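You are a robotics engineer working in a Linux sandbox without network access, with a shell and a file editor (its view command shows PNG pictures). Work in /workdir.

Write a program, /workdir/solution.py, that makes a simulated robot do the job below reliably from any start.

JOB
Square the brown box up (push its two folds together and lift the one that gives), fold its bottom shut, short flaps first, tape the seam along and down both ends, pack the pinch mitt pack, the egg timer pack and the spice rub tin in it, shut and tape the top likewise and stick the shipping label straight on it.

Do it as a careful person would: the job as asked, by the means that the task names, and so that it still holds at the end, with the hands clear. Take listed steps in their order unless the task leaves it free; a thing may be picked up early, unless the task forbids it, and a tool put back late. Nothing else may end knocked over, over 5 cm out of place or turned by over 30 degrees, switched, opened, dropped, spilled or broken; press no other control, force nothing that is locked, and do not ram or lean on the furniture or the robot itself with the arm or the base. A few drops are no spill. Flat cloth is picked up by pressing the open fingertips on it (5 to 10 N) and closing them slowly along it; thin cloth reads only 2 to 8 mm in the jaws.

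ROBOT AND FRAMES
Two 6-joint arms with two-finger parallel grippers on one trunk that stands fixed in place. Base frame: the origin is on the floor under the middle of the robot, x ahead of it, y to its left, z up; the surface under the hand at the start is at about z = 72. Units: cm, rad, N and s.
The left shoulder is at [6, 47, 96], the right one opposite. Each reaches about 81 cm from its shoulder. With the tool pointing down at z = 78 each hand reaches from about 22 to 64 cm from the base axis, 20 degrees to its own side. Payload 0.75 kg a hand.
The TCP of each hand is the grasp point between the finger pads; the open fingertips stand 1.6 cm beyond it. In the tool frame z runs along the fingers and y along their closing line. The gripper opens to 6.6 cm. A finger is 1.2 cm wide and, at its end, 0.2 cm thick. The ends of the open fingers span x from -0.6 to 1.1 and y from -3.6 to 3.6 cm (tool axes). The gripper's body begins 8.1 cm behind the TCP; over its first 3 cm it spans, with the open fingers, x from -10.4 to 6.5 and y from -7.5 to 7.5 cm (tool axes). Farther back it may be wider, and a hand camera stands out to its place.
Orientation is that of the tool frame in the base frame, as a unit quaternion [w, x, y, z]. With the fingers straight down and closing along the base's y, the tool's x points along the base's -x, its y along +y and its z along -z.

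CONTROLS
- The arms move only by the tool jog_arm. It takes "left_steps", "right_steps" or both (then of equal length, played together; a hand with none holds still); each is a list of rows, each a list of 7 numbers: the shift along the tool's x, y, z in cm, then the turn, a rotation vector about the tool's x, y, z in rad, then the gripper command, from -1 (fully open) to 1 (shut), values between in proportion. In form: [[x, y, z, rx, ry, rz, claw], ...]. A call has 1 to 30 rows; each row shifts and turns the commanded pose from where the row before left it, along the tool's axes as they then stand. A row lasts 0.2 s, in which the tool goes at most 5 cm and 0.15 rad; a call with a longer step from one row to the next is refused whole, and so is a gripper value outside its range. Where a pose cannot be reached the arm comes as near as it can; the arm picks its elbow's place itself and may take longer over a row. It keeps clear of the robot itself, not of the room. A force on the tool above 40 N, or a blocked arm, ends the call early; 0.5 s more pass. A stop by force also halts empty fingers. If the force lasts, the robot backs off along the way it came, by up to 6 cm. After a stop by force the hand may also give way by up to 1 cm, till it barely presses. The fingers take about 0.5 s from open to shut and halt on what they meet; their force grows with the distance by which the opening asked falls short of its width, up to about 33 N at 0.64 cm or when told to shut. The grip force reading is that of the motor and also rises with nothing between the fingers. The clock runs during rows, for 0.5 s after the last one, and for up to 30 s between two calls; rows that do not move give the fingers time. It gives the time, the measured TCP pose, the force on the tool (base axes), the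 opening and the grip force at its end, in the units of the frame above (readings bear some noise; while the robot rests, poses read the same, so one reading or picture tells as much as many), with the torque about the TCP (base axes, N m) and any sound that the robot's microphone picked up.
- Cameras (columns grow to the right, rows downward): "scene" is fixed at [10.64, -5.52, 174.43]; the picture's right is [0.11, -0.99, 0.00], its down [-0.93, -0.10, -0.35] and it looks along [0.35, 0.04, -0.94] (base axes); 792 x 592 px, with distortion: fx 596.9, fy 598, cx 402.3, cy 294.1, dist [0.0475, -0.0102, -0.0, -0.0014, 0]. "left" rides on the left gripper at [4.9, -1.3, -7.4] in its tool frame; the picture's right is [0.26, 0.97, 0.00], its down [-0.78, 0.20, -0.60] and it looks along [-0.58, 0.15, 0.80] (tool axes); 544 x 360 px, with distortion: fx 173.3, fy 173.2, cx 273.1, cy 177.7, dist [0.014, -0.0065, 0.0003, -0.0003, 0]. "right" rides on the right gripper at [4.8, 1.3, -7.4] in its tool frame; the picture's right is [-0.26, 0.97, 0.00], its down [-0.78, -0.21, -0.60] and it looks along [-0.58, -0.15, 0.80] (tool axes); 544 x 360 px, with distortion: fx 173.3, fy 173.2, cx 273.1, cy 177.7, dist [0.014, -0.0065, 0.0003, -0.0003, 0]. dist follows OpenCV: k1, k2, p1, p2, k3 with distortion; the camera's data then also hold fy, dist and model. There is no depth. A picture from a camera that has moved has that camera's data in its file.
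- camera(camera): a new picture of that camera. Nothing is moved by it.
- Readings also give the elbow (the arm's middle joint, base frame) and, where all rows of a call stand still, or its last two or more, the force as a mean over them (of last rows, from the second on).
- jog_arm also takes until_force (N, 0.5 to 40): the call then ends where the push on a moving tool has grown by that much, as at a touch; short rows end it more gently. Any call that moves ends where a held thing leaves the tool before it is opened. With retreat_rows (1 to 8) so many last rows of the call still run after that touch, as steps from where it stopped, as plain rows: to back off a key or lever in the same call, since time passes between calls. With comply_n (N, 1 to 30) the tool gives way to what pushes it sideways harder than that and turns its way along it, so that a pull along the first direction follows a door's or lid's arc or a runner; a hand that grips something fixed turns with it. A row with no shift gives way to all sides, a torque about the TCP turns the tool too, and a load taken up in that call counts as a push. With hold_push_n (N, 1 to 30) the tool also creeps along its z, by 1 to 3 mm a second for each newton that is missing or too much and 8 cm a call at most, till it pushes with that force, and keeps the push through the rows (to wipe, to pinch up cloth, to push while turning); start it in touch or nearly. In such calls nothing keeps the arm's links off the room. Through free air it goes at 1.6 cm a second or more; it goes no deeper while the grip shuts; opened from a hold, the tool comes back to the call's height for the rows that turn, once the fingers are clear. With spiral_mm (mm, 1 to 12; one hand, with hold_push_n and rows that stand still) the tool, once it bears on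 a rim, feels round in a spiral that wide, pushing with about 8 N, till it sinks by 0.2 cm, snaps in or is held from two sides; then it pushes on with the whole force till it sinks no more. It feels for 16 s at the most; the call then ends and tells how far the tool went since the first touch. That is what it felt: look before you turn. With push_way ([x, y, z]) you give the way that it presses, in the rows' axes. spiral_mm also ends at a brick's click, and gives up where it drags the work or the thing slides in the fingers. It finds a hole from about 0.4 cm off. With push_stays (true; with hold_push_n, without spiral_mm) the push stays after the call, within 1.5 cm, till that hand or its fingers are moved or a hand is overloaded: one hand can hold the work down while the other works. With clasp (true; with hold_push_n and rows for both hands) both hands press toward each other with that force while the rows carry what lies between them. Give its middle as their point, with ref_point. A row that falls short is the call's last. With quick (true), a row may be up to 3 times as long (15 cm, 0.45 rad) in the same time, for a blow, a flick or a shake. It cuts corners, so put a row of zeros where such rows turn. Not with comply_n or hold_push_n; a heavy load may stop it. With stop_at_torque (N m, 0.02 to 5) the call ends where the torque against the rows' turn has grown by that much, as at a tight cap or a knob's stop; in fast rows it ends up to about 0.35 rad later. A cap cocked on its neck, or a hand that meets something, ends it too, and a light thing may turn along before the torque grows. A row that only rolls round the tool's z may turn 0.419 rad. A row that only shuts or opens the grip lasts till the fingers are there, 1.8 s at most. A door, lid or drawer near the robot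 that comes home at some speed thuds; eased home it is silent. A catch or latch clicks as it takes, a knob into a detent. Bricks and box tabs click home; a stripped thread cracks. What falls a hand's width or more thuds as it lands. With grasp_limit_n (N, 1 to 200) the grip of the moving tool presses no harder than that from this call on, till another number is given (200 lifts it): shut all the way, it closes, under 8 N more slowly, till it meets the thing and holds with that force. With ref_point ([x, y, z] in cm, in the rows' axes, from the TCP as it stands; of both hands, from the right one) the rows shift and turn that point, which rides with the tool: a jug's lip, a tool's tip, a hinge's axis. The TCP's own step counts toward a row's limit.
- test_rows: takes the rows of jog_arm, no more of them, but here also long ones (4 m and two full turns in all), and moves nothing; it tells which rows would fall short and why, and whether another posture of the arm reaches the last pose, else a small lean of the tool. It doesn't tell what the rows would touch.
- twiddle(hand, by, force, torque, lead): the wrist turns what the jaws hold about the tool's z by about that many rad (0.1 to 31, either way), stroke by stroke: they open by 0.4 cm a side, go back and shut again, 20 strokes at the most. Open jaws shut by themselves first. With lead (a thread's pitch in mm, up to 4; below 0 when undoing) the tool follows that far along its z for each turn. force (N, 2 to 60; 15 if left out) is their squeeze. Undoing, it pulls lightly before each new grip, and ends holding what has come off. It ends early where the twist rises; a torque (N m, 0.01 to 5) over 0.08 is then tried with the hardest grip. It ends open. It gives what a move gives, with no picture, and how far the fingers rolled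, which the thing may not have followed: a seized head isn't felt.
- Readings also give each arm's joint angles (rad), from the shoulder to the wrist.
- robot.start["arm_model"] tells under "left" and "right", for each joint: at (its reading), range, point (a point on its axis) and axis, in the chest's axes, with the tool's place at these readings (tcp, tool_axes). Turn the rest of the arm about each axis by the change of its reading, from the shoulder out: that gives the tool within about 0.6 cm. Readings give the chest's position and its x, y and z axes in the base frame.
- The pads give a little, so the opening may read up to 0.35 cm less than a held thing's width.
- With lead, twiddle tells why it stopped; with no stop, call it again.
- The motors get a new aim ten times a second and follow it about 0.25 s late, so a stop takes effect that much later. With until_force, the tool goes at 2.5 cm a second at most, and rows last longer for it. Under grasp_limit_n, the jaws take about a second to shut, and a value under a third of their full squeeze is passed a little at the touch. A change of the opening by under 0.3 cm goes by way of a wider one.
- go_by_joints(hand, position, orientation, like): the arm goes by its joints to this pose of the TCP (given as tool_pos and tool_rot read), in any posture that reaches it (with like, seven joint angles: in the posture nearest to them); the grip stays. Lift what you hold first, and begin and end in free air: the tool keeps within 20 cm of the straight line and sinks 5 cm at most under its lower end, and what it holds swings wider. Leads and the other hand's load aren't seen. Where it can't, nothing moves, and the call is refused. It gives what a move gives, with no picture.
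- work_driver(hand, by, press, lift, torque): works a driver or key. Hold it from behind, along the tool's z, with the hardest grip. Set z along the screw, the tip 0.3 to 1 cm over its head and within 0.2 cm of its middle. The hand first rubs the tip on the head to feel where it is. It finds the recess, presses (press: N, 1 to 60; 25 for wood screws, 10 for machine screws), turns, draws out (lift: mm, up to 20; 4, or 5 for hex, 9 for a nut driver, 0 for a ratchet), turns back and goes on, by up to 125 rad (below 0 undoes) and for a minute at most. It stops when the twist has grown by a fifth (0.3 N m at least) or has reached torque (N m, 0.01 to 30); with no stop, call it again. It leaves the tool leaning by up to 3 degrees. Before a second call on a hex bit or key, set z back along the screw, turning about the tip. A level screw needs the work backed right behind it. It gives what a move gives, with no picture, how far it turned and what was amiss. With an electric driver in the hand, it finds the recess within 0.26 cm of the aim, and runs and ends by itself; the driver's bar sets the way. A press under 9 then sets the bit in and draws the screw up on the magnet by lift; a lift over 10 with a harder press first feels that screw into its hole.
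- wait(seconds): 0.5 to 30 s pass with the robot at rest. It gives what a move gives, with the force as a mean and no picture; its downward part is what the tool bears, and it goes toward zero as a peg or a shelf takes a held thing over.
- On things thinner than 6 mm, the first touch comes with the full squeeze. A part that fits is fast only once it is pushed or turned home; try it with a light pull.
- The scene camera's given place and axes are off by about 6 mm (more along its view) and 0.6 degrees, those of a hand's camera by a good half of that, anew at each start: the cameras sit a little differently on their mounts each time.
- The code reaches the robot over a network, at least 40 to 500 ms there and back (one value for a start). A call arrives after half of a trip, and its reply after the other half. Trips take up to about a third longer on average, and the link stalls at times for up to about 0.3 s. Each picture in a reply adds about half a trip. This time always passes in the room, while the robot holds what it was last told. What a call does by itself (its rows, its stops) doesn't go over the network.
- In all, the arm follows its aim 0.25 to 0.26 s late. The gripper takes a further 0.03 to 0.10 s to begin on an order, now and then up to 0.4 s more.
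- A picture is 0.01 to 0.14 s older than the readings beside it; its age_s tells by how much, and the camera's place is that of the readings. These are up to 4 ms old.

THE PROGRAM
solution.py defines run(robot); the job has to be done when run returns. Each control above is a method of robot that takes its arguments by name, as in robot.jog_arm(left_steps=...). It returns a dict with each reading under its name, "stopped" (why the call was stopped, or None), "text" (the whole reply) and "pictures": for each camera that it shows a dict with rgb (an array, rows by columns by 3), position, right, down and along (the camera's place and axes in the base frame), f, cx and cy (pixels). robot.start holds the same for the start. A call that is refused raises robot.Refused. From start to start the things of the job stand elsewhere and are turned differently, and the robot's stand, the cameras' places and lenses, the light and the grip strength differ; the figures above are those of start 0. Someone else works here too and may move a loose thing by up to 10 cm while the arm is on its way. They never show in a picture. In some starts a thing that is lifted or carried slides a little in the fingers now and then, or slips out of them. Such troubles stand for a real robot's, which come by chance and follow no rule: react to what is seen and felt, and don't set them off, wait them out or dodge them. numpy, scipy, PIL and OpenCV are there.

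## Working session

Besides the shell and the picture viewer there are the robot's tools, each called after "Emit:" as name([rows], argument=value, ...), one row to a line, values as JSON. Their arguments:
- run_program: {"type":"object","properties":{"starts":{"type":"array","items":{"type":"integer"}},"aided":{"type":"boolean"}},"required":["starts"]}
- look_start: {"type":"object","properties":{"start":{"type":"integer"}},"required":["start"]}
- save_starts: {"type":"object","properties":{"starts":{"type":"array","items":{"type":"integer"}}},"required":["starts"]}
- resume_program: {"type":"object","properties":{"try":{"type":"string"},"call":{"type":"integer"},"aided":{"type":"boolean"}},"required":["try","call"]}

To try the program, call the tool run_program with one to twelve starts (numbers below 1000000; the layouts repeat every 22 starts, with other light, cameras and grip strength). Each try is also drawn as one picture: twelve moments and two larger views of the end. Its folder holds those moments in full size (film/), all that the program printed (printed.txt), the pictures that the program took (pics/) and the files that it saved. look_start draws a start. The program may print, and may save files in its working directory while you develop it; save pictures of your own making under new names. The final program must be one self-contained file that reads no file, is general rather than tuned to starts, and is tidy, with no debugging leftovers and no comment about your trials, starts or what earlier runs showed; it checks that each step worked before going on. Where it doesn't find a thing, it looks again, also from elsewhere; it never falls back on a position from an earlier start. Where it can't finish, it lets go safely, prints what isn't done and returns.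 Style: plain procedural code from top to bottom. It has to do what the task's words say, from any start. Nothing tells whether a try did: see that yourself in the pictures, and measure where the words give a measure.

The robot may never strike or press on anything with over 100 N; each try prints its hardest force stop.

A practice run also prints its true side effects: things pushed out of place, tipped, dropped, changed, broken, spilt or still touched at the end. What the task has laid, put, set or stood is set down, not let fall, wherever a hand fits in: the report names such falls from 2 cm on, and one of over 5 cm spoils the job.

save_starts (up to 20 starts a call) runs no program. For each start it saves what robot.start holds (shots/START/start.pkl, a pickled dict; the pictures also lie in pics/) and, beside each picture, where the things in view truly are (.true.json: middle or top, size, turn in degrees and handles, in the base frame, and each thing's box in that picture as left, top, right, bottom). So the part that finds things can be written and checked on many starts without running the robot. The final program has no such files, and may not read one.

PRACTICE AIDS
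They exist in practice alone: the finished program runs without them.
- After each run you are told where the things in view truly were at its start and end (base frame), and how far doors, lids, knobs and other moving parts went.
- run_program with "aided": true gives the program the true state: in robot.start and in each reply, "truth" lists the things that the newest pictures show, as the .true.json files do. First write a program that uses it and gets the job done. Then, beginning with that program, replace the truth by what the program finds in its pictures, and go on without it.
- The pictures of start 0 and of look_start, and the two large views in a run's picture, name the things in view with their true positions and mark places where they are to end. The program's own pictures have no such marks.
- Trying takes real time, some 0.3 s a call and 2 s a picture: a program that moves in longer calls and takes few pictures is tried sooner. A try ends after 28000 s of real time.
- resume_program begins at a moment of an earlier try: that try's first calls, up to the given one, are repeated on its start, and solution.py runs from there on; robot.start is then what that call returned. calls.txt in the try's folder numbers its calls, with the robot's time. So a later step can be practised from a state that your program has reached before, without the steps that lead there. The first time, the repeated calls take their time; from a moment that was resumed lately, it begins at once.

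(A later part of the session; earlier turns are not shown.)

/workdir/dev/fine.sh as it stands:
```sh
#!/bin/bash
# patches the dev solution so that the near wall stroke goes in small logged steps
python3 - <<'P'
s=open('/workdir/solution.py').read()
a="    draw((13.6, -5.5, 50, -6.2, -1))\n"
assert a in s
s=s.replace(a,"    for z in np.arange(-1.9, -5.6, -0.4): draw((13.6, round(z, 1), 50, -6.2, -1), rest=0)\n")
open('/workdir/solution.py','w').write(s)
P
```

Emit:
run_program(starts=[128,130,125,127,90,103,119,120,123,124,131,117], aided=true)

```text
start 128: the program ran to its end; ended at 1874 s after 747 calls; force stops 0; side effects: none; picture: runs/095_start128/film.png
truly, at the start (base frame, cm): brown box middle [44.0, -8.6, 72.2], turned -90.0 degrees; pinch mitt pack middle [47.0, 29.0, 74.4], turned 170.0 degrees; brown box inside top [39.6, -8.5, 80.3], turned -90.0 degrees; egg timer pack middle [46.0, 20.1, 74.2], turned 174.0 degrees; spice rub tin middle [45.0, 10.9, 74.4], turned 174.0 degrees; shipping label middle [62.2, 25.9, 79.5], turned -85.0 degrees; prize tray middle [46.0, 20.1, 72.4], turned 174.0 degrees; brown box left bottom flap middle [35.3, -4.5, 72.8], turned to 0.0 degrees (shut 90.0, open 0.0); brown box front bottom flap middle [34.9, -8.5, 72.2], turned to 0.0 degrees (shut 90.0, open 0.0); brown box left wall middle [44.1, -4.5, 72.8], turned to 2.0 degrees (shut 90.0, open 0.0); brown box back bottom flap middle [34.8, -24.5, 73.1], turned to 0.0 degrees (shut 90.0, open 0.0); brown box back wall middle [43.9, -24.5, 73.1], turned to 178.0 degrees (shut 90.0, open 0.0); brown box right bottom flap middle [35.1, -28.5, 72.5], turned to -0.0 degrees (shut 90.0, open 0.0); brown box left top flap middle [52.8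, -4.6, 72.8], turned to 0.0 degrees (shut 90.0, open 0.0); brown box front top flap middle [53.2, -8.6, 72.2], turned to 0.0 degrees (shut 90.0, open 0.0); brown box right wall middle [43.9, -28.6, 72.5], turned to 2.0 degrees (shut 90.0, open 0.0)
truly, at the end (base frame, cm): brown box middle [41.5, -22.2, 77.2], turned -178.0 degrees; shipping label middle [41.0, -17.5, 82.5], turned -89.0 degrees; brown box front top flap middle [41.3, -18.2, 82.3], turned to 90.2 degrees (shut 90.0, open 0.0); brown box right top flap middle [33.0, -14.4, 81.9], turned to 89.9 degrees (shut 90.0, open 0.0); brown box right wall middle [28.9, -14.6, 77.2], turned to 89.8 degrees (shut 90.0, open 0.0); brown box back top flap middle [40.9, -9.9, 82.3], turned to 90.0 degrees (shut 90.0, open 0.0); red tape gun middle [42.5, -45.1, 74.9], turned -1.0 degrees; brown box left top flap middle [49.2, -13.7, 81.9], turned to 89.9 degrees (shut 90.0, open 0.0); prize tray middle [45.8, 20.2, 72.4], turned 173.0 degrees; brown box back wall middle [40.7, -5.9, 77.2], turned to 90.2 degrees (shut 90.0, open 0.0); brown box left wall middle [53.3, -13.5, 77.2], turned to 89.8 degrees (shut 90.0, open 0.0)
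truly, parts that move: brown box left bottom flap turns from 90 (shut) to 0 (open) degrees: 0 at the start, 0 to 136 on the way, 89.7 at the end; brown box front bottom flap turns from 90 (shut) to 0 (open) degrees: 0 at the start, 0 to 90.3 on the way, 90 at the end; brown box left wall turns from 90 (shut) to 0 (open) degrees: 2 at the start, 2 to 135 on the way, 89.8 at the end; brown box back bottom flap turns from 90 (shut) to 0 (open) degrees: 0 at the start, -9.7 to 90.3 on the way, 90 at the end; brown box back wall turns from 90 (shut) to 0 (open) degrees: 178 at the start, 45 to 178 on the way, 90.2 at the end; brown box right bottom flap turns from 90 (shut) to 0 (open) degrees: -0 at the start, -0 to 135.7 on the way, 89.7 at the end; brown box left top flap turns from 90 (shut) to 0 (open) degrees: 0 at the start, 0 to 136.2 on the way, 89.9 at the end; brown box front top flap turns from 90 (shut) to 0 (open) degrees: 0 at the start, -2.6 to 90.3 on the way, 90.2 at the end
Trouble: the spice rub tin does not show between the fingers
Trouble: the spice rub tin does not show between the fingers
The box is packed, taped and labelled.

start 130: the program ran to its end; ended at 439 s after 218 calls; force stops 0; side effects: none; picture: runs/095_start130/film.png
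truly, at the start (base frame, cm): brown box middle [28.3, -30.8, 72.2], turned -68.0 degrees; pinch mitt pack middle [36.7, 0.6, 74.4], turned 11.0 degrees; brown box inside top [24.1, -32.5, 80.3], turned -68.0 degrees; egg timer pack middle [34.5, 9.3, 74.2], turned 14.0 degrees; spice rub tin middle [32.2, 18.2, 74.4], turned 14.0 degrees; shipping label middle [53.8, 2.1, 79.5], turned -79.0 degrees; prize tray middle [34.5, 9.3, 72.4], turned 14.0 degrees; label feeder middle [56.3, 2.6, 75.7], turned -79.0 degrees; brown box back wall middle [34.2, -45.7, 73.1], turned to 178.0 degrees (shut 90.0, open 0.0); brown box back top flap middle [42.7, -42.3, 73.1], turned to 0.0 degrees (shut 90.0, open 0.0); brown box front top flap middle [36.8, -27.5, 72.2], turned to 0.0 degrees (shut 90.0, open 0.0); brown box right top flap middle [43.8, -46.2, 72.5], turned to -0.0 degrees (shut 90.0, open 0.0); brown box left wall middle [26.8, -27.1, 72.8], turned to 2.0 degrees (shut 90.0, open 0.0); brown box left top flap middle [34.9, -23.9, 72.8], turned to 0.0 degrees (shut 90.0, open 0.0); brown box back bottom flap middle [25.7, -49.1, 73.1], turned to 0.0 degrees (shut 90.0, open 0.0); brown box front bottom flap middle [19.8, -34.2, 72.2], turned to 0.0 degrees (shut 90.0, open 0.0)
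truly, at the end (base frame, cm): brown box middle [36.8, -25.8, 72.2], turned -67.0 degrees; pinch mitt pack middle [36.7, 0.6, 74.4], turned 11.0 degrees; brown box inside top [32.7, -27.5, 80.3], turned -67.0 degrees; egg timer pack middle [34.5, 9.3, 74.2], turned 14.0 degrees; spice rub tin middle [32.2, 18.2, 74.4], turned 14.0 degrees; shipping label middle [53.8, 2.1, 79.5], turned -79.0 degrees; brown box back bottom flap middle [28.0, -28.4, 89.0], turned to -6.7 degrees (shut 90.0, open 0.0); brown box back wall middle [36.4, -24.9, 88.5], turned to 86.9 degrees (shut 90.0, open 0.0); brown box right bottom flap middle [33.2, -40.0, 80.3], turned to -0.0 degrees (shut 90.0, open 0.0); brown box back top flap middle [44.9, -21.4, 88.5], turned to 0.4 degrees (shut 90.0, open 0.0); brown box right wall middle [41.3, -36.6, 80.4], turned to 93.1 degrees (shut 90.0, open 0.0); brown box left bottom flap middle [24.3, -18.3, 80.4], turned to 13.4 degrees (shut 90.0, open 0.0); brown box right top flap middle [49.4, -33.2, 80.3], turned to -0.1 degrees (shut 90.0, open 0.0); brown box left wall middle [31.9, -14.1, 80.3], turned to 93.1 degrees (shut 90.0, open 0.0); brown box front bottom flap middle [28.3, -29.3, 72.2], turned to 0.6 degrees (shut 90.0, open 0.0); brown box left top flap middle [40.0, -10.7, 80.3], turned to 0.0 degrees (shut 90.0, open 0.0)
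truly, parts that move: brown box back wall turns from 90 (shut) to 0 (open) degrees: 178 at the start, 45 to 178 on the way, 86.9 at the end; brown box back top flap turns from 90 (shut) to 0 (open) degrees: 0 at the start, 0 to 0.5 on the way, 0.4 at the end; brown box front top flap turns from 90 (shut) to 0 (open) degrees: 0 at the start, 0 to 0.4 on the way, 0.4 at the end; brown box right top flap turns from 90 (shut) to 0 (open) degrees: -0 at the start, -0.1 to -0 on the way, -0.1 at the end; brown box left wall turns from 90 (shut) to 0 (open) degrees: 2 at the start, 2 to 135 on the way, 93.1 at the end; brown box left top flap turns from 90 (shut) to 0 (open) degrees: 0 at the start, 0 to 0 on the way, 0 at the end; brown box back bottom flap turns from 90 (shut) to 0 (open) degrees: 0 at the start, -14.1 to 0 on the way, -6.7 at the end; brown box front bottom flap turns from 90 (shut) to 0 (open) degrees: 0 at the start, 0 to 0.7 on the way, 0.6 at the end
Trouble: the right hand was stopped on its way
Trouble: the right hand was stopped on its way
Trouble: the right hand was stopped on its way
Trouble: the right hand was stopped on its way
Not done: stand the box upside down; fold the short bottom flaps; fold the long bottom flaps; tape the bottom; turn the box on its end; stand the box upright; make room for packing; pack the spice rub tin; pack the egg timer pack; pack the pinch mitt pack; fold the short top flaps; fold the long top flaps; tape the top; peel the label off; stick the label on

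start 125: the program ran to its end; ended at 1690 s after 708 calls; force stops 0; side effects: none; picture: runs/095_start125/film.png
truly, at the start (base frame, cm): brown box middle [41.3, -18.5, 72.2], turned -90.0 degrees; pinch mitt pack middle [50.5, 24.0, 74.4], turned 109.0 degrees; brown box inside top [36.8, -18.5, 80.3], turned -90.0 degrees; egg timer pack middle [42.2, 20.5, 74.2], turned 113.0 degrees; spice rub tin middle [33.7, 16.9, 74.4], turned 113.0 degrees; shipping label middle [64.7, 11.0, 79.5], turned -90.0 degrees; prize tray middle [42.2, 20.5, 72.4], turned 113.0 degrees; brown box left bottom flap middle [32.6, -14.5, 72.8], turned to 0.0 degrees (shut 90.0, open 0.0); brown box left wall middle [41.3, -14.5, 72.8], turned to 2.0 degrees (shut 90.0, open 0.0); brown box front bottom flap middle [32.2, -18.5, 72.2], turned to 0.0 degrees (shut 90.0, open 0.0); brown box left top flap middle [50.0, -14.5, 72.8], turned to 0.0 degrees (shut 90.0, open 0.0); brown box front top flap middle [50.4, -18.5, 72.2], turned to 0.0 degrees (shut 90.0, open 0.0); brown box back bottom flap middle [32.2, -34.5, 73.1], turned to 0.0 degrees (shut 90.0, open 0.0); brown box back wall middle [41.3, -34.5, 73.1], turned to 178.0 degrees (shut 90.0, open 0.0); label feeder middle [67.3, 11.0, 75.7], turned -90.0 degrees; brown box right bottom flap middle [32.6, -38.5, 72.5], turned to -0.0 degrees (shut 90.0, open 0.0)
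truly, at the end (base frame, cm): brown box middle [41.9, -22.3, 77.2], turned -178.0 degrees; shipping label middle [40.0, -18.1, 82.5], turned -89.0 degrees; brown box front top flap middle [41.7, -18.2, 82.3], turned to 90.3 degrees (shut 90.0, open 0.0); brown box right top flap middle [33.4, -14.4, 81.9], turned to 90.0 degrees (shut 90.0, open 0.0); brown box right wall middle [29.3, -14.6, 77.2], turned to 89.8 degrees (shut 90.0, open 0.0); brown box back top flap middle [41.3, -10.0, 82.3], turned to 90.0 degrees (shut 90.0, open 0.0); prize tray middle [42.2, 20.5, 72.4], turned 113.0 degrees; brown box front bottom flap middle [41.7, -18.2, 72.2], turned to 90.0 degrees (shut 90.0, open 0.0); red tape gun middle [42.5, -54.7, 74.9], turned -1.0 degrees; brown box back wall middle [41.2, -5.9, 77.2], turned to 90.2 degrees (shut 90.0, open 0.0)
truly, parts that move: brown box left bottom flap turns from 90 (shut) to 0 (open) degrees: 0 at the start, 0 to 135.8 on the way, 89.7 at the end; brown box left wall turns from 90 (shut) to 0 (open) degrees: 2 at the start, 2 to 135 on the way, 89.8 at the end; brown box front bottom flap turns from 90 (shut) to 0 (open) degrees: 0 at the start, 0 to 90.3 on the way, 90 at the end; brown box left top flap turns from 90 (shut) to 0 (open) degrees: 0 at the start, 0 to 136.3 on the way, 90 at the end; brown box front top flap turns from 90 (shut) to 0 (open) degrees: 0 at the start, -0.8 to 90.3 on the way, 90.3 at the end; brown box back bottom flap turns from 90 (shut) to 0 (open) degrees: 0 at the start, -8.5 to 90.3 on the way, 90 at the end; brown box back wall turns from 90 (shut) to 0 (open) degrees: 178 at the start, 45 to 178 on the way, 90.2 at the end; brown box right bottom flap turns from 90 (shut) to 0 (open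) degrees: -0 at the start, -0 to 136 on the way, 89.7 at the end
The box is packed, taped and labelled.

start 127: the program ran to its end; ended at 1561 s after 695 calls; force stops 0; side effects: none; picture: runs/095_start127/film.png
truly, at the start (base frame, cm): brown box middle [38.9, -15.8, 72.2], turned -63.0 degrees; pinch mitt pack middle [35.0, 11.3, 74.4], turned -95.0 degrees; brown box inside top [35.0, -17.8, 80.3], turned -63.0 degrees; egg timer pack middle [44.0, 11.1, 74.2], turned -91.0 degrees; spice rub tin middle [53.2, 10.9, 74.4], turned -91.0 degrees; shipping label middle [66.2, 19.0, 79.5], turned -119.0 degrees; brown box left wall middle [37.2, -12.2, 72.8], turned to 2.0 degrees (shut 90.0, open 0.0); brown box left bottom flap middle [29.3, -16.2, 72.8], turned to 0.0 degrees (shut 90.0, open 0.0); brown box front bottom flap middle [30.8, -19.9, 72.2], turned to 0.0 degrees (shut 90.0, open 0.0); brown box back wall middle [46.1, -30.1, 73.1], turned to 178.0 degrees (shut 90.0, open 0.0); brown box back bottom flap middle [37.9, -34.2, 73.1], turned to 0.0 degrees (shut 90.0, open 0.0); brown box left top flap middle [45.0, -8.3, 72.8], turned to 0.0 degrees (shut 90.0, open 0.0); brown box front top flap middle [47.1, -11.7, 72.2], turned to 0.0 degrees (shut 90.0, open 0.0); brown box back top flap middle [54.3, -26.1, 73.1], turned to 0.0 degrees (shut 90.0, open 0.0); brown box right wall middle [47.9, -33.7, 72.5], turned to 2.0 degrees (shut 90.0, open 0.0); brown box right bottom flap middle [40.1, -37.6, 72.5], turned to -0.0 degrees (shut 90.0, open 0.0)
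truly, at the end (base frame, cm): brown box middle [41.1, -22.7, 77.2], turned -179.0 degrees; shipping label middle [40.8, -18.0, 82.5], turned -87.0 degrees; brown box front top flap middle [41.0, -18.7, 82.3], turned to 90.2 degrees (shut 90.0, open 0.0); brown box right top flap middle [32.8, -14.7, 81.9], turned to 90.0 degrees (shut 90.0, open 0.0); brown box right wall middle [28.7, -14.8, 77.2], turned to 89.8 degrees (shut 90.0, open 0.0); brown box back top flap middle [40.8, -10.4, 82.3], turned to 90.1 degrees (shut 90.0, open 0.0); red tape gun middle [41.2, -51.9, 74.9], turned 11.0 degrees; brown box front bottom flap middle [41.0, -18.7, 72.2], turned to 90.0 degrees (shut 90.0, open 0.0); brown box left wall middle [53.1, -14.3, 77.2], turned to 89.8 degrees (shut 90.0, open 0.0); prize tray middle [44.0, 11.1, 72.4], turned -91.0 degrees
truly, parts that move: brown box left wall turns from 90 (shut) to 0 (open) degrees: 2 at the start, 2 to 135 on the way, 89.8 at the end; brown box left bottom flap turns from 90 (shut) to 0 (open) degrees: 0 at the start, 0 to 136 on the way, 89.7 at the end; brown box front bottom flap turns from 90 (shut) to 0 (open) degrees: 0 at the start, -0.2 to 90.3 on the way, 90 at the end; brown box back wall turns from 90 (shut) to 0 (open) degrees: 178 at the start, 45 to 178 on the way, 90.2 at the end; brown box back bottom flap turns from 90 (shut) to 0 (open) degrees: 0 at the start, -3.5 to 90.3 on the way, 90 at the end; brown box left top flap turns from 90 (shut) to 0 (open) degrees: 0 at the start, 0 to 137.2 on the way, 90 at the end; brown box front top flap turns from 90 (shut) to 0 (open) degrees: 0 at the start, -1.3 to 90.3 on the way, 90.2 at the end; brown box back top flap turns from 90 (shut) to 0 (open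) degrees: 0 at the start, -1.2 to 90.3 on the way, 90.1 at the end
The box is packed, taped and labelled.

start 90: the program ran to its end; ended at 1987 s after 824 calls; force stops 0; side effects: none; picture: runs/095_start90/film.png
truly, at the start (base frame, cm): brown box middle [42.2, -13.0, 72.2], turned -94.0 degrees; pinch mitt pack middle [35.6, 18.2, 74.4], turned -26.0 degrees; brown box inside top [37.7, -12.7, 80.3], turned -94.0 degrees; egg timer pack middle [39.0, 26.6, 74.2], turned -22.0 degrees; spice rub tin middle [42.5, 35.1, 74.4], turned -22.0 degrees; shipping label middle [63.3, 14.7, 79.5], turned -59.0 degrees; prize tray middle [39.0, 26.6, 72.4], turned -22.0 degrees; brown box left bottom flap middle [33.7, -8.4, 72.8], turned to 0.0 degrees (shut 90.0, open 0.0); brown box front bottom flap middle [33.1, -12.3, 72.2], turned to 0.0 degrees (shut 90.0, open 0.0); brown box left wall middle [42.4, -9.0, 72.8], turned to 2.0 degrees (shut 90.0, open 0.0); brown box back bottom flap middle [32.0, -28.3, 73.1], turned to 0.0 degrees (shut 90.0, open 0.0); brown box left top flap middle [51.2, -9.5, 72.8], turned to 0.0 degrees (shut 90.0, open 0.0); brown box back wall middle [41.1, -28.9, 73.1], turned to 178.0 degrees (shut 90.0, open 0.0); brown box front top flap middle [51.3, -13.6, 72.2], turned to 0.0 degrees (shut 90.0, open 0.0); label feeder middle [65.6, 16.1, 75.7], turned -59.0 degrees; brown box right bottom flap middle [32.1, -32.3, 72.5], turned to -0.0 degrees (shut 90.0, open 0.0)
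truly, at the end (base frame, cm): brown box middle [42.4, -22.0, 77.2], turned -179.0 degrees; shipping label middle [41.9, -10.0, 82.5], turned -89.0 degrees; brown box front top flap middle [42.3, -18.0, 82.3], turned to 90.1 degrees (shut 90.0, open 0.0); brown box right top flap middle [34.1, -14.0, 81.9], turned to 90.0 degrees (shut 90.0, open 0.0); brown box right wall middle [30.0, -14.0, 77.2], turned to 89.9 degrees (shut 90.0, open 0.0); prize tray middle [39.0, 26.6, 72.4], turned -22.0 degrees; brown box back top flap middle [42.2, -9.7, 82.3], turned to 90.3 degrees (shut 90.0, open 0.0); brown box left top flap middle [50.3, -13.7, 81.9], turned to 90.0 degrees (shut 90.0, open 0.0); red tape gun middle [40.3, -53.3, 74.9], turned 24.0 degrees; brown box back wall middle [42.1, -5.7, 77.2], turned to 90.1 degrees (shut 90.0, open 0.0); brown box left wall middle [54.4, -13.6, 77.2], turned to 89.9 degrees (shut 90.0, open 0.0)
truly, parts that move: brown box left bottom flap turns from 90 (shut) to 0 (open) degrees: 0 at the start, 0 to 136 on the way, 89.7 at the end; brown box front bottom flap turns from 90 (shut) to 0 (open) degrees: 0 at the start, -0.3 to 90.3 on the way, 90 at the end; brown box left wall turns from 90 (shut) to 0 (open) degrees: 2 at the start, 2 to 135 on the way, 89.9 at the end; brown box back bottom flap turns from 90 (shut) to 0 (open) degrees: 0 at the start, -8.8 to 90.3 on the way, 90 at the end; brown box left top flap turns from 90 (shut) to 0 (open) degrees: 0 at the start, 0 to 136.4 on the way, 90 at the end; brown box back wall turns from 90 (shut) to 0 (open) degrees: 178 at the start, 45 to 178 on the way, 90.1 at the end; brown box front top flap turns from 90 (shut) to 0 (open) degrees: 0 at the start, -1.6 to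 90.3 on the way, 90.1 at the end; brown box right bottom flap turns from 90 (shut) to 0 (open) degrees: -0 at the start, -0 to 135.9 on the way, 89.7 at the end
Trouble: the tape has not stuck all the way
The box is packed, taped and labelled.

start 103: the program ran to its end; ended at 2030 s after 832 calls; force stops 0; side effects: none; picture: runs/095_start103/film.png
truly, at the start (base frame, cm): brown box middle [41.3, -18.5, 72.2], turned -90.0 degrees; pinch mitt pack middle [50.5, 24.0, 74.4], turned 109.0 degrees; brown box inside top [36.8, -18.5, 80.3], turned -90.0 degrees; egg timer pack middle [42.2, 20.5, 74.2], turned 113.0 degrees; spice rub tin middle [33.7, 16.9, 74.4], turned 113.0 degrees; shipping label middle [64.7, 11.0, 79.5], turned -90.0 degrees; brown box left wall middle [41.3, -14.5, 72.8], turned to 2.0 degrees (shut 90.0, open 0.0); brown box left bottom flap middle [32.6, -14.5, 72.8], turned to 0.0 degrees (shut 90.0, open 0.0); brown box front bottom flap middle [32.2, -18.5, 72.2], turned to 0.0 degrees (shut 90.0, open 0.0); brown box left top flap middle [50.0, -14.5, 72.8], turned to 0.0 degrees (shut 90.0, open 0.0); brown box front top flap middle [50.4, -18.5, 72.2], turned to 0.0 degrees (shut 90.0, open 0.0); brown box back wall middle [41.3, -34.5, 73.1], turned to 178.0 degrees (shut 90.0, open 0.0); brown box back bottom flap middle [32.2, -34.5, 73.1], turned to 0.0 degrees (shut 90.0, open 0.0); brown box back top flap middle [50.4, -34.5, 73.1], turned to 0.0 degrees (shut 90.0, open 0.0); box leaflet middle [75.3, -21.0, 85.3], turned -90.0 degrees; red tape gun middle [43.3, -55.0, 74.9], turned 0.0 degrees
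truly, at the end (base frame, cm): brown box middle [41.8, -22.8, 77.2], turned -179.0 degrees; shipping label middle [41.5, -11.1, 82.5], turned -88.0 degrees; brown box front top flap middle [41.7, -18.8, 82.3], turned to 90.1 degrees (shut 90.0, open 0.0); brown box right top flap middle [33.6, -14.8, 81.9], turned to 90.0 degrees (shut 90.0, open 0.0); brown box right wall middle [29.5, -14.8, 77.2], turned to 89.9 degrees (shut 90.0, open 0.0); brown box back top flap middle [41.6, -10.5, 82.3], turned to 90.3 degrees (shut 90.0, open 0.0); brown box left top flap middle [49.8, -14.5, 81.9], turned to 90.0 degrees (shut 90.0, open 0.0); prize tray middle [42.2, 20.5, 72.4], turned 113.0 degrees; red tape gun middle [44.2, -54.4, 74.9], turned 1.0 degrees; brown box back wall middle [41.6, -6.5, 77.2], turned to 90.1 degrees (shut 90.0, open 0.0); brown box left wall middle [53.9, -14.5, 77.2], turned to 89.9 degrees (shut 90.0, open 0.0)
truly, parts that move: brown box left wall turns from 90 (shut) to 0 (open) degrees: 2 at the start, 2 to 135 on the way, 89.9 at the end; brown box left bottom flap turns from 90 (shut) to 0 (open) degrees: 0 at the start, 0 to 136.5 on the way, 89.7 at the end; brown box front bottom flap turns from 90 (shut) to 0 (open) degrees: 0 at the start, 0 to 90.3 on the way, 90 at the end; brown box left top flap turns from 90 (shut) to 0 (open) degrees: 0 at the start, 0 to 136.1 on the way, 90 at the end; brown box front top flap turns from 90 (shut) to 0 (open) degrees: 0 at the start, -2.7 to 90.3 on the way, 90.1 at the end; brown box back wall turns from 90 (shut) to 0 (open) degrees: 178 at the start, 45 to 178 on the way, 90.1 at the end; brown box back bottom flap turns from 90 (shut) to 0 (open) degrees: 0 at the start, -5.6 to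 90.3 on the way, 90 at the end; brown box back top flap turns from 90 (shut) to 0 (open) degrees: 0 at the start, -1.7 to 90.3 on the way, 90.3 at the end
Trouble: the tape has not stuck all the way
The box is packed, taped and labelled.

start 119: the program ran to its end; ended at 1471 s after 718 calls; force stops 0; side effects: none; picture: runs/095_start119/film.png
truly, at the start (base frame, cm): brown box middle [39.0, -17.0, 72.2], turned -82.0 degrees; pinch mitt pack middle [43.5, 6.0, 74.4], turned -8.0 degrees; brown box inside top [34.6, -17.6, 80.3], turned -82.0 degrees; egg timer pack middle [44.1, 15.0, 74.2], turned -4.0 degrees; spice rub tin middle [44.8, 24.2, 74.4], turned -4.0 degrees; shipping label middle [63.0, 12.7, 79.5], turned -72.0 degrees; prize tray middle [44.1, 15.0, 72.4], turned -4.0 degrees; brown box left bottom flap middle [29.8, -14.3, 72.8], turned to 0.0 degrees (shut 90.0, open 0.0); brown box left wall middle [38.5, -13.0, 72.8], turned to 2.0 degrees (shut 90.0, open 0.0); brown box front bottom flap middle [30.0, -18.3, 72.2], turned to 0.0 degrees (shut 90.0, open 0.0); brown box left top flap middle [47.1, -11.7, 72.8], turned to 0.0 degrees (shut 90.0, open 0.0); brown box front top flap middle [48.1, -15.7, 72.2], turned to 0.0 degrees (shut 90.0, open 0.0); label feeder middle [65.5, 13.5, 75.7], turned -72.0 degrees; brown box back bottom flap middle [32.3, -34.1, 73.1], turned to 0.0 degrees (shut 90.0, open 0.0); brown box back wall middle [41.3, -32.8, 73.1], turned to 178.0 degrees (shut 90.0, open 0.0); brown box back top flap middle [50.4, -31.5, 73.1], turned to 0.0 degrees (shut 90.0, open 0.0)
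truly, at the end (base frame, cm): brown box middle [40.9, -22.0, 77.2], turned -177.0 degrees; shipping label middle [40.8, -17.4, 82.5], turned -86.0 degrees; brown box front top flap middle [40.6, -17.9, 82.3], turned to 90.2 degrees (shut 90.0, open 0.0); brown box right top flap middle [32.3, -14.2, 81.9], turned to 89.9 degrees (shut 90.0, open 0.0); brown box right wall middle [28.2, -14.4, 77.2], turned to 89.8 degrees (shut 90.0, open 0.0); brown box back top flap middle [40.2, -9.7, 82.3], turned to 90.1 degrees (shut 90.0, open 0.0); brown box front bottom flap middle [40.6, -17.9, 72.2], turned to 90.0 degrees (shut 90.0, open 0.0); red tape gun middle [43.7, -52.4, 74.9], turned -1.0 degrees; prize tray middle [44.1, 15.0, 72.4], turned -4.0 degrees; brown box back wall middle [39.9, -5.6, 77.2], turned to 90.2 degrees (shut 90.0, open 0.0); brown box left wall middle [52.6, -13.1, 77.2], turned to 89.8 degrees (shut 90.0, open 0.0)
truly, parts that move: brown box left bottom flap turns from 90 (shut) to 0 (open) degrees: 0 at the start, 0 to 136.8 on the way, 89.7 at the end; brown box left wall turns from 90 (shut) to 0 (open) degrees: 2 at the start, 2 to 135 on the way, 89.8 at the end; brown box front bottom flap turns from 90 (shut) to 0 (open) degrees: 0 at the start, -0.5 to 90.3 on the way, 90 at the end; brown box left top flap turns from 90 (shut) to 0 (open) degrees: 0 at the start, 0 to 136.6 on the way, 89.9 at the end; brown box front top flap turns from 90 (shut) to 0 (open) degrees: 0 at the start, -1.5 to 90.3 on the way, 90.2 at the end; brown box back bottom flap turns from 90 (shut) to 0 (open) degrees: 0 at the start, -8.4 to 90.3 on the way, 90 at the end; brown box back wall turns from 90 (shut) to 0 (open) degrees: 178 at the start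, 45 to 178 on the way, 90.2 at the end; brown box back top flap turns from 90 (shut) to 0 (open) degrees: 0 at the start, -1 to 90.3 on the way, 90.1 at the end
The box is packed, taped and labelled.

start 120: the program ran to its end; ended at 1783 s after 805 calls; force stops 0; side effects: none; picture: runs/095_start120/film.png
truly, at the start (base frame, cm): brown box middle [31.2, -16.4, 72.2], turned -64.0 degrees; pinch mitt pack middle [45.2, 24.9, 74.4], turned 136.0 degrees; brown box inside top [27.2, -18.3, 80.3], turned -64.0 degrees; egg timer pack middle [39.4, 18.0, 74.2], turned 140.0 degrees; spice rub tin middle [33.4, 11.0, 74.4], turned 140.0 degrees; shipping label middle [61.3, 15.7, 79.5], turned -102.0 degrees; brown box front top flap middle [39.5, -12.4, 72.2], turned to 0.0 degrees (shut 90.0, open 0.0); brown box left top flap middle [37.4, -9.0, 72.8], turned to 0.0 degrees (shut 90.0, open 0.0); brown box left wall middle [29.5, -12.7, 72.8], turned to 2.0 degrees (shut 90.0, open 0.0); brown box back top flap middle [46.4, -26.8, 73.1], turned to 0.0 degrees (shut 90.0, open 0.0); brown box back wall middle [38.1, -30.8, 73.1], turned to 178.0 degrees (shut 90.0, open 0.0); brown box front bottom flap middle [23.0, -20.3, 72.2], turned to 0.0 degrees (shut 90.0, open 0.0); brown box left bottom flap middle [21.6, -16.5, 72.8], turned to 0.0 degrees (shut 90.0, open 0.0); brown box right top flap middle [47.8, -30.6, 72.5], turned to -0.0 degrees (shut 90.0, open 0.0); brown box right wall middle [39.9, -34.4, 72.5], turned to 2.0 degrees (shut 90.0, open 0.0); brown box back bottom flap middle [29.9, -34.7, 73.1], turned to 0.0 degrees (shut 90.0, open 0.0)
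truly, at the end (base frame, cm): brown box middle [41.5, -23.0, 77.2], turned -178.0 degrees; shipping label middle [41.3, -11.0, 82.5], turned -88.0 degrees; brown box front top flap middle [41.3, -19.0, 82.3], turned to 90.1 degrees (shut 90.0, open 0.0); brown box right top flap middle [33.1, -15.1, 81.9], turned to 90.0 degrees (shut 90.0, open 0.0); brown box right wall middle [29.0, -15.2, 77.2], turned to 89.9 degrees (shut 90.0, open 0.0); brown box back top flap middle [41.1, -10.7, 82.3], turned to 90.3 degrees (shut 90.0, open 0.0); red tape gun middle [40.7, -54.1, 74.9], turned 16.0 degrees; brown box front bottom flap middle [41.3, -19.0, 72.2], turned to 90.0 degrees (shut 90.0, open 0.0); prize tray middle [39.4, 18.0, 72.4], turned 140.0 degrees; brown box back wall middle [40.9, -6.7, 77.2], turned to 90.1 degrees (shut 90.0, open 0.0); brown box left wall middle [53.4, -14.5, 77.2], turned to 89.9 degrees (shut 90.0, open 0.0)
truly, parts that move: brown box front top flap turns from 90 (shut) to 0 (open) degrees: 0 at the start, -0.7 to 90.3 on the way, 90.1 at the end; brown box left top flap turns from 90 (shut) to 0 (open) degrees: 0 at the start, 0 to 136.7 on the way, 90 at the end; brown box left wall turns from 90 (shut) to 0 (open) degrees: 2 at the start, 2 to 135 on the way, 89.9 at the end; brown box back top flap turns from 90 (shut) to 0 (open) degrees: 0 at the start, -1.4 to 90.3 on the way, 90.3 at the end; brown box back wall turns from 90 (shut) to 0 (open) degrees: 178 at the start, 45 to 178 on the way, 90.1 at the end; brown box front bottom flap turns from 90 (shut) to 0 (open) degrees: 0 at the start, -0.4 to 90.3 on the way, 90 at the end; brown box left bottom flap turns from 90 (shut) to 0 (open) degrees: 0 at the start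, 0 to 136.3 on the way, 89.7 at the end; brown box right top flap turns from 90 (shut) to 0 (open) degrees: -0 at the start, -0.1 to 136.2 on the way, 90 at the end
Trouble: the right hand has no way to do the next step
The box is packed, taped and labelled.

start 123: the program ran to its end; ended at 1744 s after 709 calls; force stops 0; side effects: none; picture: runs/095_start123/film.png
truly, at the start (base frame, cm): brown box middle [44.0, -11.8, 72.2], turned -112.0 degrees; pinch mitt pack middle [33.4, 18.0, 74.4], turned -101.0 degrees; brown box inside top [39.9, -10.1, 80.3], turned -112.0 degrees; egg timer pack middle [42.3, 16.8, 74.2], turned -98.0 degrees; spice rub tin middle [51.5, 15.5, 74.4], turned -98.0 degrees; shipping label middle [65.9, 12.0, 79.5], turned -74.0 degrees; prize tray middle [42.3, 16.8, 72.4], turned -98.0 degrees; brown box front bottom flap middle [35.6, -8.3, 72.2], turned to -0.0 degrees (shut 90.0, open 0.0); brown box left bottom flap middle [37.4, -4.8, 72.8], turned to 0.1 degrees (shut 90.0, open 0.0); brown box back bottom flap middle [29.5, -23.1, 73.1], turned to 0.1 degrees (shut 90.0, open 0.0); brown box left wall middle [45.5, -8.1, 72.8], turned to 2.0 degrees (shut 90.0, open 0.0); brown box back wall middle [37.9, -26.6, 73.1], turned to 178.0 degrees (shut 90.0, open 0.0); brown box left top flap middle [53.6, -11.4, 72.8], turned to 0.1 degrees (shut 90.0, open 0.0); brown box front top flap middle [52.5, -15.3, 72.2], turned to -0.0 degrees (shut 90.0, open 0.0); brown box back top flap middle [46.4, -30.1, 73.1], turned to 0.1 degrees (shut 90.0, open 0.0); label feeder middle [68.3, 12.8, 75.7], turned -74.0 degrees
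truly, at the end (base frame, cm): brown box middle [42.0, -21.6, 77.2], turned -178.0 degrees; shipping label middle [41.9, -16.8, 82.5], turned -88.0 degrees; brown box front top flap middle [41.8, -17.5, 82.3], turned to 90.3 degrees (shut 90.0, open 0.0); brown box right top flap middle [33.5, -13.7, 81.9], turned to 90.0 degrees (shut 90.0, open 0.0); brown box right wall middle [29.5, -13.8, 77.2], turned to 89.6 degrees (shut 90.0, open 0.0); brown box back top flap middle [41.5, -9.3, 82.3], turned to 90.0 degrees (shut 90.0, open 0.0); brown box left top flap middle [49.8, -13.2, 81.9], turned to 90.0 degrees (shut 90.0, open 0.0); prize tray middle [42.3, 16.8, 72.4], turned -98.0 degrees; red tape gun middle [43.9, -58.2, 74.9], turned 2.0 degrees; brown box back wall middle [41.3, -5.2, 77.2], turned to 90.4 degrees (shut 90.0, open 0.0); brown box left wall middle [53.8, -13.0, 77.2], turned to 89.6 degrees (shut 90.0, open 0.0)
truly, parts that move: brown box front bottom flap turns from 90 (shut) to 0 (open) degrees: -0 at the start, -0.1 to 90.3 on the way, 90 at the end; brown box left bottom flap turns from 90 (shut) to 0 (open) degrees: 0.1 at the start, 0.1 to 136.7 on the way, 89.7 at the end; brown box back bottom flap turns from 90 (shut) to 0 (open) degrees: 0.1 at the start, -3.5 to 90.3 on the way, 90 at the end; brown box left wall turns from 90 (shut) to 0 (open) degrees: 2 at the start, 2 to 135 on the way, 89.6 at the end; brown box back wall turns from 90 (shut) to 0 (open) degrees: 178 at the start, 45 to 178 on the way, 90.4 at the end; brown box left top flap turns from 90 (shut) to 0 (open) degrees: 0.1 at the start, 0 to 136.7 on the way, 90 at the end; brown box front top flap turns from 90 (shut) to 0 (open) degrees: -0 at the start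, -1.5 to 90.3 on the way, 90.3 at the end; brown box back top flap turns from 90 (shut) to 0 (open) degrees: 0.1 at the start, -1.9 to 90.3 on the way, 90 at the end
The box is packed, taped and labelled.

start 124: the program ran to its end; ended at 1698 s after 699 calls; force stops 0; side effects: none; picture: runs/095_start124/film.png
truly, at the start (base frame, cm): brown box middle [36.0, -18.6, 72.2], turned -66.0 degrees; pinch mitt pack middle [44.8, 18.8, 74.4], turned 129.0 degrees; brown box inside top [31.9, -20.4, 80.3], turned -66.0 degrees; egg timer pack middle [38.2, 12.7, 74.2], turned 133.0 degrees; spice rub tin middle [31.5, 6.5, 74.4], turned 133.0 degrees; shipping label middle [64.8, 7.6, 79.5], turned -111.0 degrees; prize tray middle [38.2, 12.7, 72.4], turned 133.0 degrees; brown box left top flap middle [42.3, -11.4, 72.8], turned to 0.0 degrees (shut 90.0, open 0.0); brown box left wall middle [34.3, -15.0, 72.8], turned to 2.0 degrees (shut 90.0, open 0.0); label feeder middle [67.2, 6.6, 75.7], turned -111.0 degrees; brown box left bottom flap middle [26.3, -18.5, 72.8], turned to 0.0 degrees (shut 90.0, open 0.0); brown box front top flap middle [44.3, -14.9, 72.2], turned to 0.0 degrees (shut 90.0, open 0.0); brown box front bottom flap middle [27.6, -22.3, 72.2], turned to 0.0 degrees (shut 90.0, open 0.0); brown box back wall middle [42.5, -33.2, 73.1], turned to 178.0 degrees (shut 90.0, open 0.0); brown box back bottom flap middle [34.1, -36.9, 73.1], turned to 0.0 degrees (shut 90.0, open 0.0); brown box back top flap middle [50.8, -29.5, 73.1], turned to 0.0 degrees (shut 90.0, open 0.0)
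truly, at the end (base frame, cm): brown box middle [41.7, -23.0, 77.2], turned -179.0 degrees; shipping label middle [41.4, -11.4, 82.5], turned -88.0 degrees; brown box front top flap middle [41.6, -18.9, 82.3], turned to 90.1 degrees (shut 90.0, open 0.0); brown box right top flap middle [33.3, -15.0, 81.9], turned to 90.0 degrees (shut 90.0, open 0.0); brown box right wall middle [29.3, -15.1, 77.2], turned to 89.9 degrees (shut 90.0, open 0.0); brown box back top flap middle [41.3, -10.7, 82.3], turned to 90.3 degrees (shut 90.0, open 0.0); brown box front bottom flap middle [41.6, -18.9, 72.2], turned to 90.0 degrees (shut 90.0, open 0.0); prize tray middle [38.2, 12.7, 72.4], turned 133.0 degrees; brown box back wall middle [41.2, -6.6, 77.2], turned to 90.1 degrees (shut 90.0, open 0.0); red tape gun middle [36.9, -61.5, 74.9], turned 16.0 degrees; brown box left wall middle [53.6, -14.5, 77.2], turned to 89.9 degrees (shut 90.0, open 0.0)
truly, parts that move: brown box left top flap turns from 90 (shut) to 0 (open) degrees: 0 at the start, 0 to 136.6 on the way, 90 at the end; brown box left wall turns from 90 (shut) to 0 (open) degrees: 2 at the start, 2 to 135 on the way, 89.9 at the end; brown box left bottom flap turns from 90 (shut) to 0 (open) degrees: 0 at the start, 0 to 136.7 on the way, 89.7 at the end; brown box front top flap turns from 90 (shut) to 0 (open) degrees: 0 at the start, -2.4 to 90.3 on the way, 90.1 at the end; brown box front bottom flap turns from 90 (shut) to 0 (open) degrees: 0 at the start, 0 to 90.3 on the way, 90 at the end; brown box back wall turns from 90 (shut) to 0 (open) degrees: 178 at the start, 45 to 178 on the way, 90.1 at the end; brown box back bottom flap turns from 90 (shut) to 0 (open) degrees: 0 at the start, -8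 to 90.3 on the way, 90 at the end; brown box back top flap turns from 90 (shut) to 0 (open) degrees: 0 at the start, -1.6 to 90.3 on the way, 90.3 at the end
The box is packed, taped and labelled.

start 131: the program ran to its end; ended at 1516 s after 712 calls; force stops 0; side effects: none; picture: runs/095_start131/film.png
truly, at the start (base frame, cm): pinch mitt pack middle [42.4, 22.3, 74.4], turned 152.0 degrees; brown box inside top [40.6, -19.0, 80.3], turned -115.0 degrees; egg timer pack middle [38.8, 14.1, 74.2], turned 156.0 degrees; spice rub tin middle [35.0, 5.7, 74.4], turned 156.0 degrees; shipping label middle [64.4, 10.2, 79.5], turned -74.0 degrees; brown box left bottom flap middle [38.4, -13.6, 72.8], turned to 0.0 degrees (shut 90.0, open 0.0); brown box front bottom flap middle [36.3, -17.0, 72.2], turned to 0.0 degrees (shut 90.0, open 0.0); brown box left wall middle [46.3, -17.2, 72.8], turned to 2.0 degrees (shut 90.0, open 0.0); brown box left top flap middle [54.2, -20.9, 72.8], turned to 0.0 degrees (shut 90.0, open 0.0); brown box back bottom flap middle [29.6, -31.5, 73.1], turned to 0.0 degrees (shut 90.0, open 0.0); brown box front top flap middle [52.9, -24.7, 72.2], turned to 0.0 degrees (shut 90.0, open 0.0); brown box back wall middle [37.9, -35.4, 73.1], turned to 178.0 degrees (shut 90.0, open 0.0); brown box right bottom flap middle [28.3, -35.3, 72.5], turned to -0.0 degrees (shut 90.0, open 0.0); brown box right wall middle [36.2, -39.0, 72.5], turned to 2.0 degrees (shut 90.0, open 0.0); brown box back top flap middle [46.2, -39.2, 73.1], turned to 0.0 degrees (shut 90.0, open 0.0); prize tray middle [38.8, 14.1, 72.4], turned 156.0 degrees
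truly, at the end (base frame, cm): brown box middle [41.0, -22.1, 77.2], turned -176.0 degrees; shipping label middle [39.8, -10.1, 82.5], turned -86.0 degrees; brown box front top flap middle [40.7, -18.1, 82.3], turned to 90.1 degrees (shut 90.0, open 0.0); brown box right top flap middle [32.3, -14.5, 81.9], turned to 90.0 degrees (shut 90.0, open 0.0); brown box right wall middle [28.3, -14.7, 77.2], turned to 89.8 degrees (shut 90.0, open 0.0); brown box back top flap middle [40.1, -9.9, 82.3], turned to 90.3 degrees (shut 90.0, open 0.0); brown box left top flap middle [48.5, -13.5, 81.9], turned to 90.0 degrees (shut 90.0, open 0.0); prize tray middle [38.8, 14.3, 72.4], turned 156.0 degrees; red tape gun middle [40.5, -58.2, 74.9], turned -3.0 degrees; brown box back wall middle [39.9, -5.8, 77.2], turned to 90.2 degrees (shut 90.0, open 0.0)
truly, parts that move: brown box left bottom flap turns from 90 (shut) to 0 (open) degrees: 0 at the start, 0 to 136.4 on the way, 89.7 at the end; brown box front bottom flap turns from 90 (shut) to 0 (open) degrees: 0 at the start, -0.2 to 90.3 on the way, 90 at the end; brown box left wall turns from 90 (shut) to 0 (open) degrees: 2 at the start, 2 to 135 on the way, 89.8 at the end; brown box left top flap turns from 90 (shut) to 0 (open) degrees: 0 at the start, 0 to 136.1 on the way, 90 at the end; brown box back bottom flap turns from 90 (shut) to 0 (open) degrees: 0 at the start, -7.4 to 90.3 on the way, 90 at the end; brown box front top flap turns from 90 (shut) to 0 (open) degrees: 0 at the start, -2.7 to 90.3 on the way, 90.1 at the end; brown box back wall turns from 90 (shut) to 0 (open) degrees: 178 at the start, 45 to 178 on the way, 90.2 at the end; brown box right bottom flap turns from 90 (shut) to 0 (open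) degrees: -0 at the start, -0 to 135.7 on the way, 89.7 at the end
The box is packed, taped and labelled.

start 117: the program ran to its end; ended at 1775 s after 722 calls; force stops 0; side effects: none; picture: runs/095_start117/film.png
truly, at the start (base frame, cm): brown box middle [42.1, -8.7, 72.2], turned -81.0 degrees; pinch mitt pack middle [48.2, 15.9, 74.4], turned 35.0 degrees; brown box inside top [37.7, -9.4, 80.3], turned -81.0 degrees; egg timer pack middle [42.6, 23.0, 74.2], turned 38.0 degrees; spice rub tin middle [37.0, 30.2, 74.4], turned 38.0 degrees; shipping label middle [66.0, 17.3, 79.5], turned -78.0 degrees; brown box left bottom flap middle [32.8, -6.1, 72.8], turned to 0.0 degrees (shut 90.0, open 0.0); brown box front bottom flap middle [33.1, -10.2, 72.2], turned to 0.0 degrees (shut 90.0, open 0.0); brown box left wall middle [41.4, -4.7, 72.8], turned to 2.0 degrees (shut 90.0, open 0.0); prize tray middle [42.6, 23.0, 72.4], turned 38.0 degrees; brown box left top flap middle [50.1, -3.3, 72.8], turned to 0.0 degrees (shut 90.0, open 0.0); brown box back bottom flap middle [35.6, -25.9, 73.1], turned to 0.0 degrees (shut 90.0, open 0.0); brown box front top flap middle [51.1, -7.2, 72.2], turned to 0.0 degrees (shut 90.0, open 0.0); brown box back wall middle [44.7, -24.5, 73.1], turned to 178.0 degrees (shut 90.0, open 0.0); brown box right bottom flap middle [36.7, -29.8, 72.5], turned to -0.0 degrees (shut 90.0, open 0.0); brown box right wall middle [45.3, -28.5, 72.5], turned to 2.0 degrees (shut 90.0, open 0.0)
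truly, at the end (base frame, cm): brown box middle [41.4, -21.9, 77.2], turned -179.0 degrees; shipping label middle [41.0, -10.2, 82.5], turned -89.0 degrees; brown box front top flap middle [41.3, -17.8, 82.3], turned to 90.1 degrees (shut 90.0, open 0.0); brown box right top flap middle [33.0, -13.9, 81.9], turned to 90.0 degrees (shut 90.0, open 0.0); brown box right wall middle [29.0, -14.0, 77.2], turned to 89.9 degrees (shut 90.0, open 0.0); red tape gun middle [43.1, -43.8, 74.9], turned 16.0 degrees; brown box back top flap middle [41.0, -9.6, 82.3], turned to 90.3 degrees (shut 90.0, open 0.0); prize tray middle [42.6, 23.0, 72.4], turned 38.0 degrees; brown box front bottom flap middle [41.3, -17.8, 72.2], turned to 90.0 degrees (shut 90.0, open 0.0); brown box back wall middle [40.9, -5.5, 77.2], turned to 90.1 degrees (shut 90.0, open 0.0); brown box left wall middle [53.3, -13.4, 77.2], turned to 89.9 degrees (shut 90.0, open 0.0)
truly, parts that move: brown box left bottom flap turns from 90 (shut) to 0 (open) degrees: 0 at the start, 0 to 136 on the way, 89.7 at the end; brown box front bottom flap turns from 90 (shut) to 0 (open) degrees: 0 at the start, -0.1 to 90.3 on the way, 90 at the end; brown box left wall turns from 90 (shut) to 0 (open) degrees: 2 at the start, 2 to 135 on the way, 89.9 at the end; brown box left top flap turns from 90 (shut) to 0 (open) degrees: 0 at the start, 0 to 136.4 on the way, 90 at the end; brown box back bottom flap turns from 90 (shut) to 0 (open) degrees: 0 at the start, -9.5 to 90.3 on the way, 90 at the end; brown box front top flap turns from 90 (shut) to 0 (open) degrees: 0 at the start, -0.8 to 90.3 on the way, 90.1 at the end; brown box back wall turns from 90 (shut) to 0 (open) degrees: 178 at the start, 45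 to 178 on the way, 90.1 at the end; brown box right bottom flap turns from 90 (shut) to 0 (open) degrees: -0 at the start, -0 to 135.9 on the way, 89.7 at the end
The box is packed, taped and labelled.
```

```bash
cd /workdir; dev/R 095 190 | sed 's/rips.*|//' ; dev/L 095 130 3 3 170 | head -50
```

```text
095_start103: END call 832 t2030 cpu 68 | The box is packed, taped and labelled. |  [ 1. 0.21 -0.17 -0.2 0.96] 
     step 6 TROUBLE 305 Trouble the tape has not stuck all the way [tape_seam]
095_start117: END call 722 t1774 cpu 62 | The box is packed, taped and labelled. |  [ 0.71 0.12 -1.31 0.06 -1.19] 
095_start119: END call 718 t1471 cpu 67 | The box is packed, taped and labelled. |  [ 1. 0.11 0.05 -0.26 0.63] 
095_start120: END call 805 t1782 cpu 77 | The box is packed, taped and labelled. |  [ 1.01 0.16 0.28 -0.46 -0.22] 
     step 2 TROUBLE 124 Trouble the right hand has no way to do the next step [open_box, square_up, choose]
095_start123: END call 709 t1743 cpu 62 | The box is packed, taped and labelled. |  [1.02 0.15 0.24 0.39 0.47] 
095_start124: END call 699 t1698 cpu 64 | The box is packed, taped and labelled. |  [ 1.01 0.2 0.17 -0.39 0.32] 
095_start125: END call 708 t1690 cpu 63 | The box is packed, taped and labelled. |  [ 1. 0.14 -1.43 -0.86 -0.24] 
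095_start127: END call 695 t1561 cpu 59 | The box is packed, taped and labelled. |  [ 1. 0.12 -0.18 -0.09 1.29] 
095_start128: END call 747 t1874 cpu 65 | The box is packed, taped and labelled. |  [ 1. 0.14 -0.39 0.08 -1.16] 
     step 10 TROUBLE 389 Trouble the spice rub tin does not show between the fingers [<lambda>, pack, put_in, take_thing]
     step 10 TROUBLE 412 Trouble the spice rub tin does not show between the fingers [<lambda>, pack, put_in, take_thing]
095_start130: END call 218 t439 cpu 31 | Not done: stand the box upside down; fold the short bottom f |  [1. 0.25] 
     step 3 TROUBLE 164 Trouble the right hand was stopped on its way [stand_upside_down, turn_box, tip_up, travel]
     step 3 TROUBLE 180 Trouble the right hand was stopped on its way [stand_upside_down, turn_box, tip_up, travel]
     step 3 TROUBLE 196 Trouble the right hand was stopped on its way [stand_upside_down, turn_box, tip_up, travel]
     step 3 TROUBLE 212 Trouble the right hand was stopped on its way [stand_upside_down, turn_box, tip_up, travel]
095_start131: END call 712 t1516 cpu 62 | The box is packed, taped and labelled. |  [ 1. 0.28 -0.32 0.4 -0.01] 
095_start90: END call 824 t1987 cpu 65 | The box is packed, taped and labelled. |  [ 1.01 0.22 -0.22 0.18 0.33] 
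     step 15 TROUBLE 667 Trouble the tape has not stuck all the way [tape_seam]
=== 3 stand the box upside down go 0 call 160 t302 cpu 24
 place 0.64 [36.5 -20 ] -82.0
 choose right (np.float64(0.18), (30, 38, 1))
 call 163 ["right hand out of reach, approached as far as the arm can: row 16 (row 16: the arm would meet the robot's body; short by 0.4 cm and 0.07 rad)"]
 call 164 ["right hand out of reach, approached as far as the arm can: row 1 (row 1: the arm would meet the robot's body; short by 0.5 cm and 0.07 rad)"]
TROUBLE 164 Trouble the right hand was stopped on its way [('stand_upside_down', 1668), ('turn_box', 1662), ('tip_up', 1640), ('travel', 561)]
=== 3 stand the box upside down go 1 call 170 t329 cpu 25
 place 0.64 [36.5 -20 ] -82.0
 saw [176] box [36.86 -26.03 -67.52] [-3 14 -2 -7 2] ERR [0.26 -0.68 -0.2 ] [0.76 0.14] lw:93
 choose right (np.float64(0.16), (30, 38, 1))
 call 179 ["right hand out of reach, approached as far as the arm can: row 16 (row 16: the arm would meet the robot's body; short by 0.5 cm and 0.087 rad)"]
 call 180 ["right hand out of reach, approached as far as the arm can: row 1 (row 1: the arm would meet the robot's body; short by 0.5 cm and 0.087 rad)"]
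TROUBLE 180 Trouble the right hand was stopped on its way [('stand_upside_down', 1668), ('turn_box', 1662), ('tip_up', 1640), ('travel', 561)]
=== 3 stand the box upside down go 2 call 186 t366 cpu 27
 place 0.64 [36.5 -20 ] -82.0
 saw [192] box [36.87 -26.02 -67.51] [-3 14 -2 -7 1] ERR [0.27 -0.67 -0.19] [0.77 0.13] lw:93
 choose right (np.float64(0.16), (30, 38, 1))
 call 195 ["right hand out of reach, approached as far as the arm can: row 16 (row 16: the arm would meet the robot's body; short by 0.5 cm and 0.087 rad)"]
 call 196 ["right hand out of reach, approached as far as the arm can: row 1 (row 1: the arm would meet the robot's body; short by 0.4 cm and 0.087 rad)"]
TROUBLE 196 Trouble the right hand was stopped on its way [('stand_upside_down', 1668), ('turn_box', 1662), ('tip_up', 1640), ('travel', 561)]
=== 3 stand the box upside down go 3 call 202 t402 cpu 29
 place 0.64 [36.5 -20 ] -82.0
 saw [208] box [36.85 -25.99 -67.59] [-3 14 -2 -7 1] ERR [0.25 -0.64 -0.26] [0.76 0.15] lw:93
 choose right (np.float64(0.15), (30, 38, 1))
 call 211 ["right hand out of reach, approached as far as the arm can: row 16 (row 16: the arm would meet the robot's body; short by 0.5 cm and 0.105 rad)"]
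 call 212 ["right hand out of reach, approached as far as the arm can: row 1 (row 1: the arm would meet the robot's body; short by 0.5 cm and 0.087 rad)"]
TROUBLE 212 Trouble the right hand was stopped on its way [('stand_upside_down', 1668), ('turn_box', 1662), ('tip_up', 1640), ('travel', 561)]
END call 218 t439 cpu 31
```

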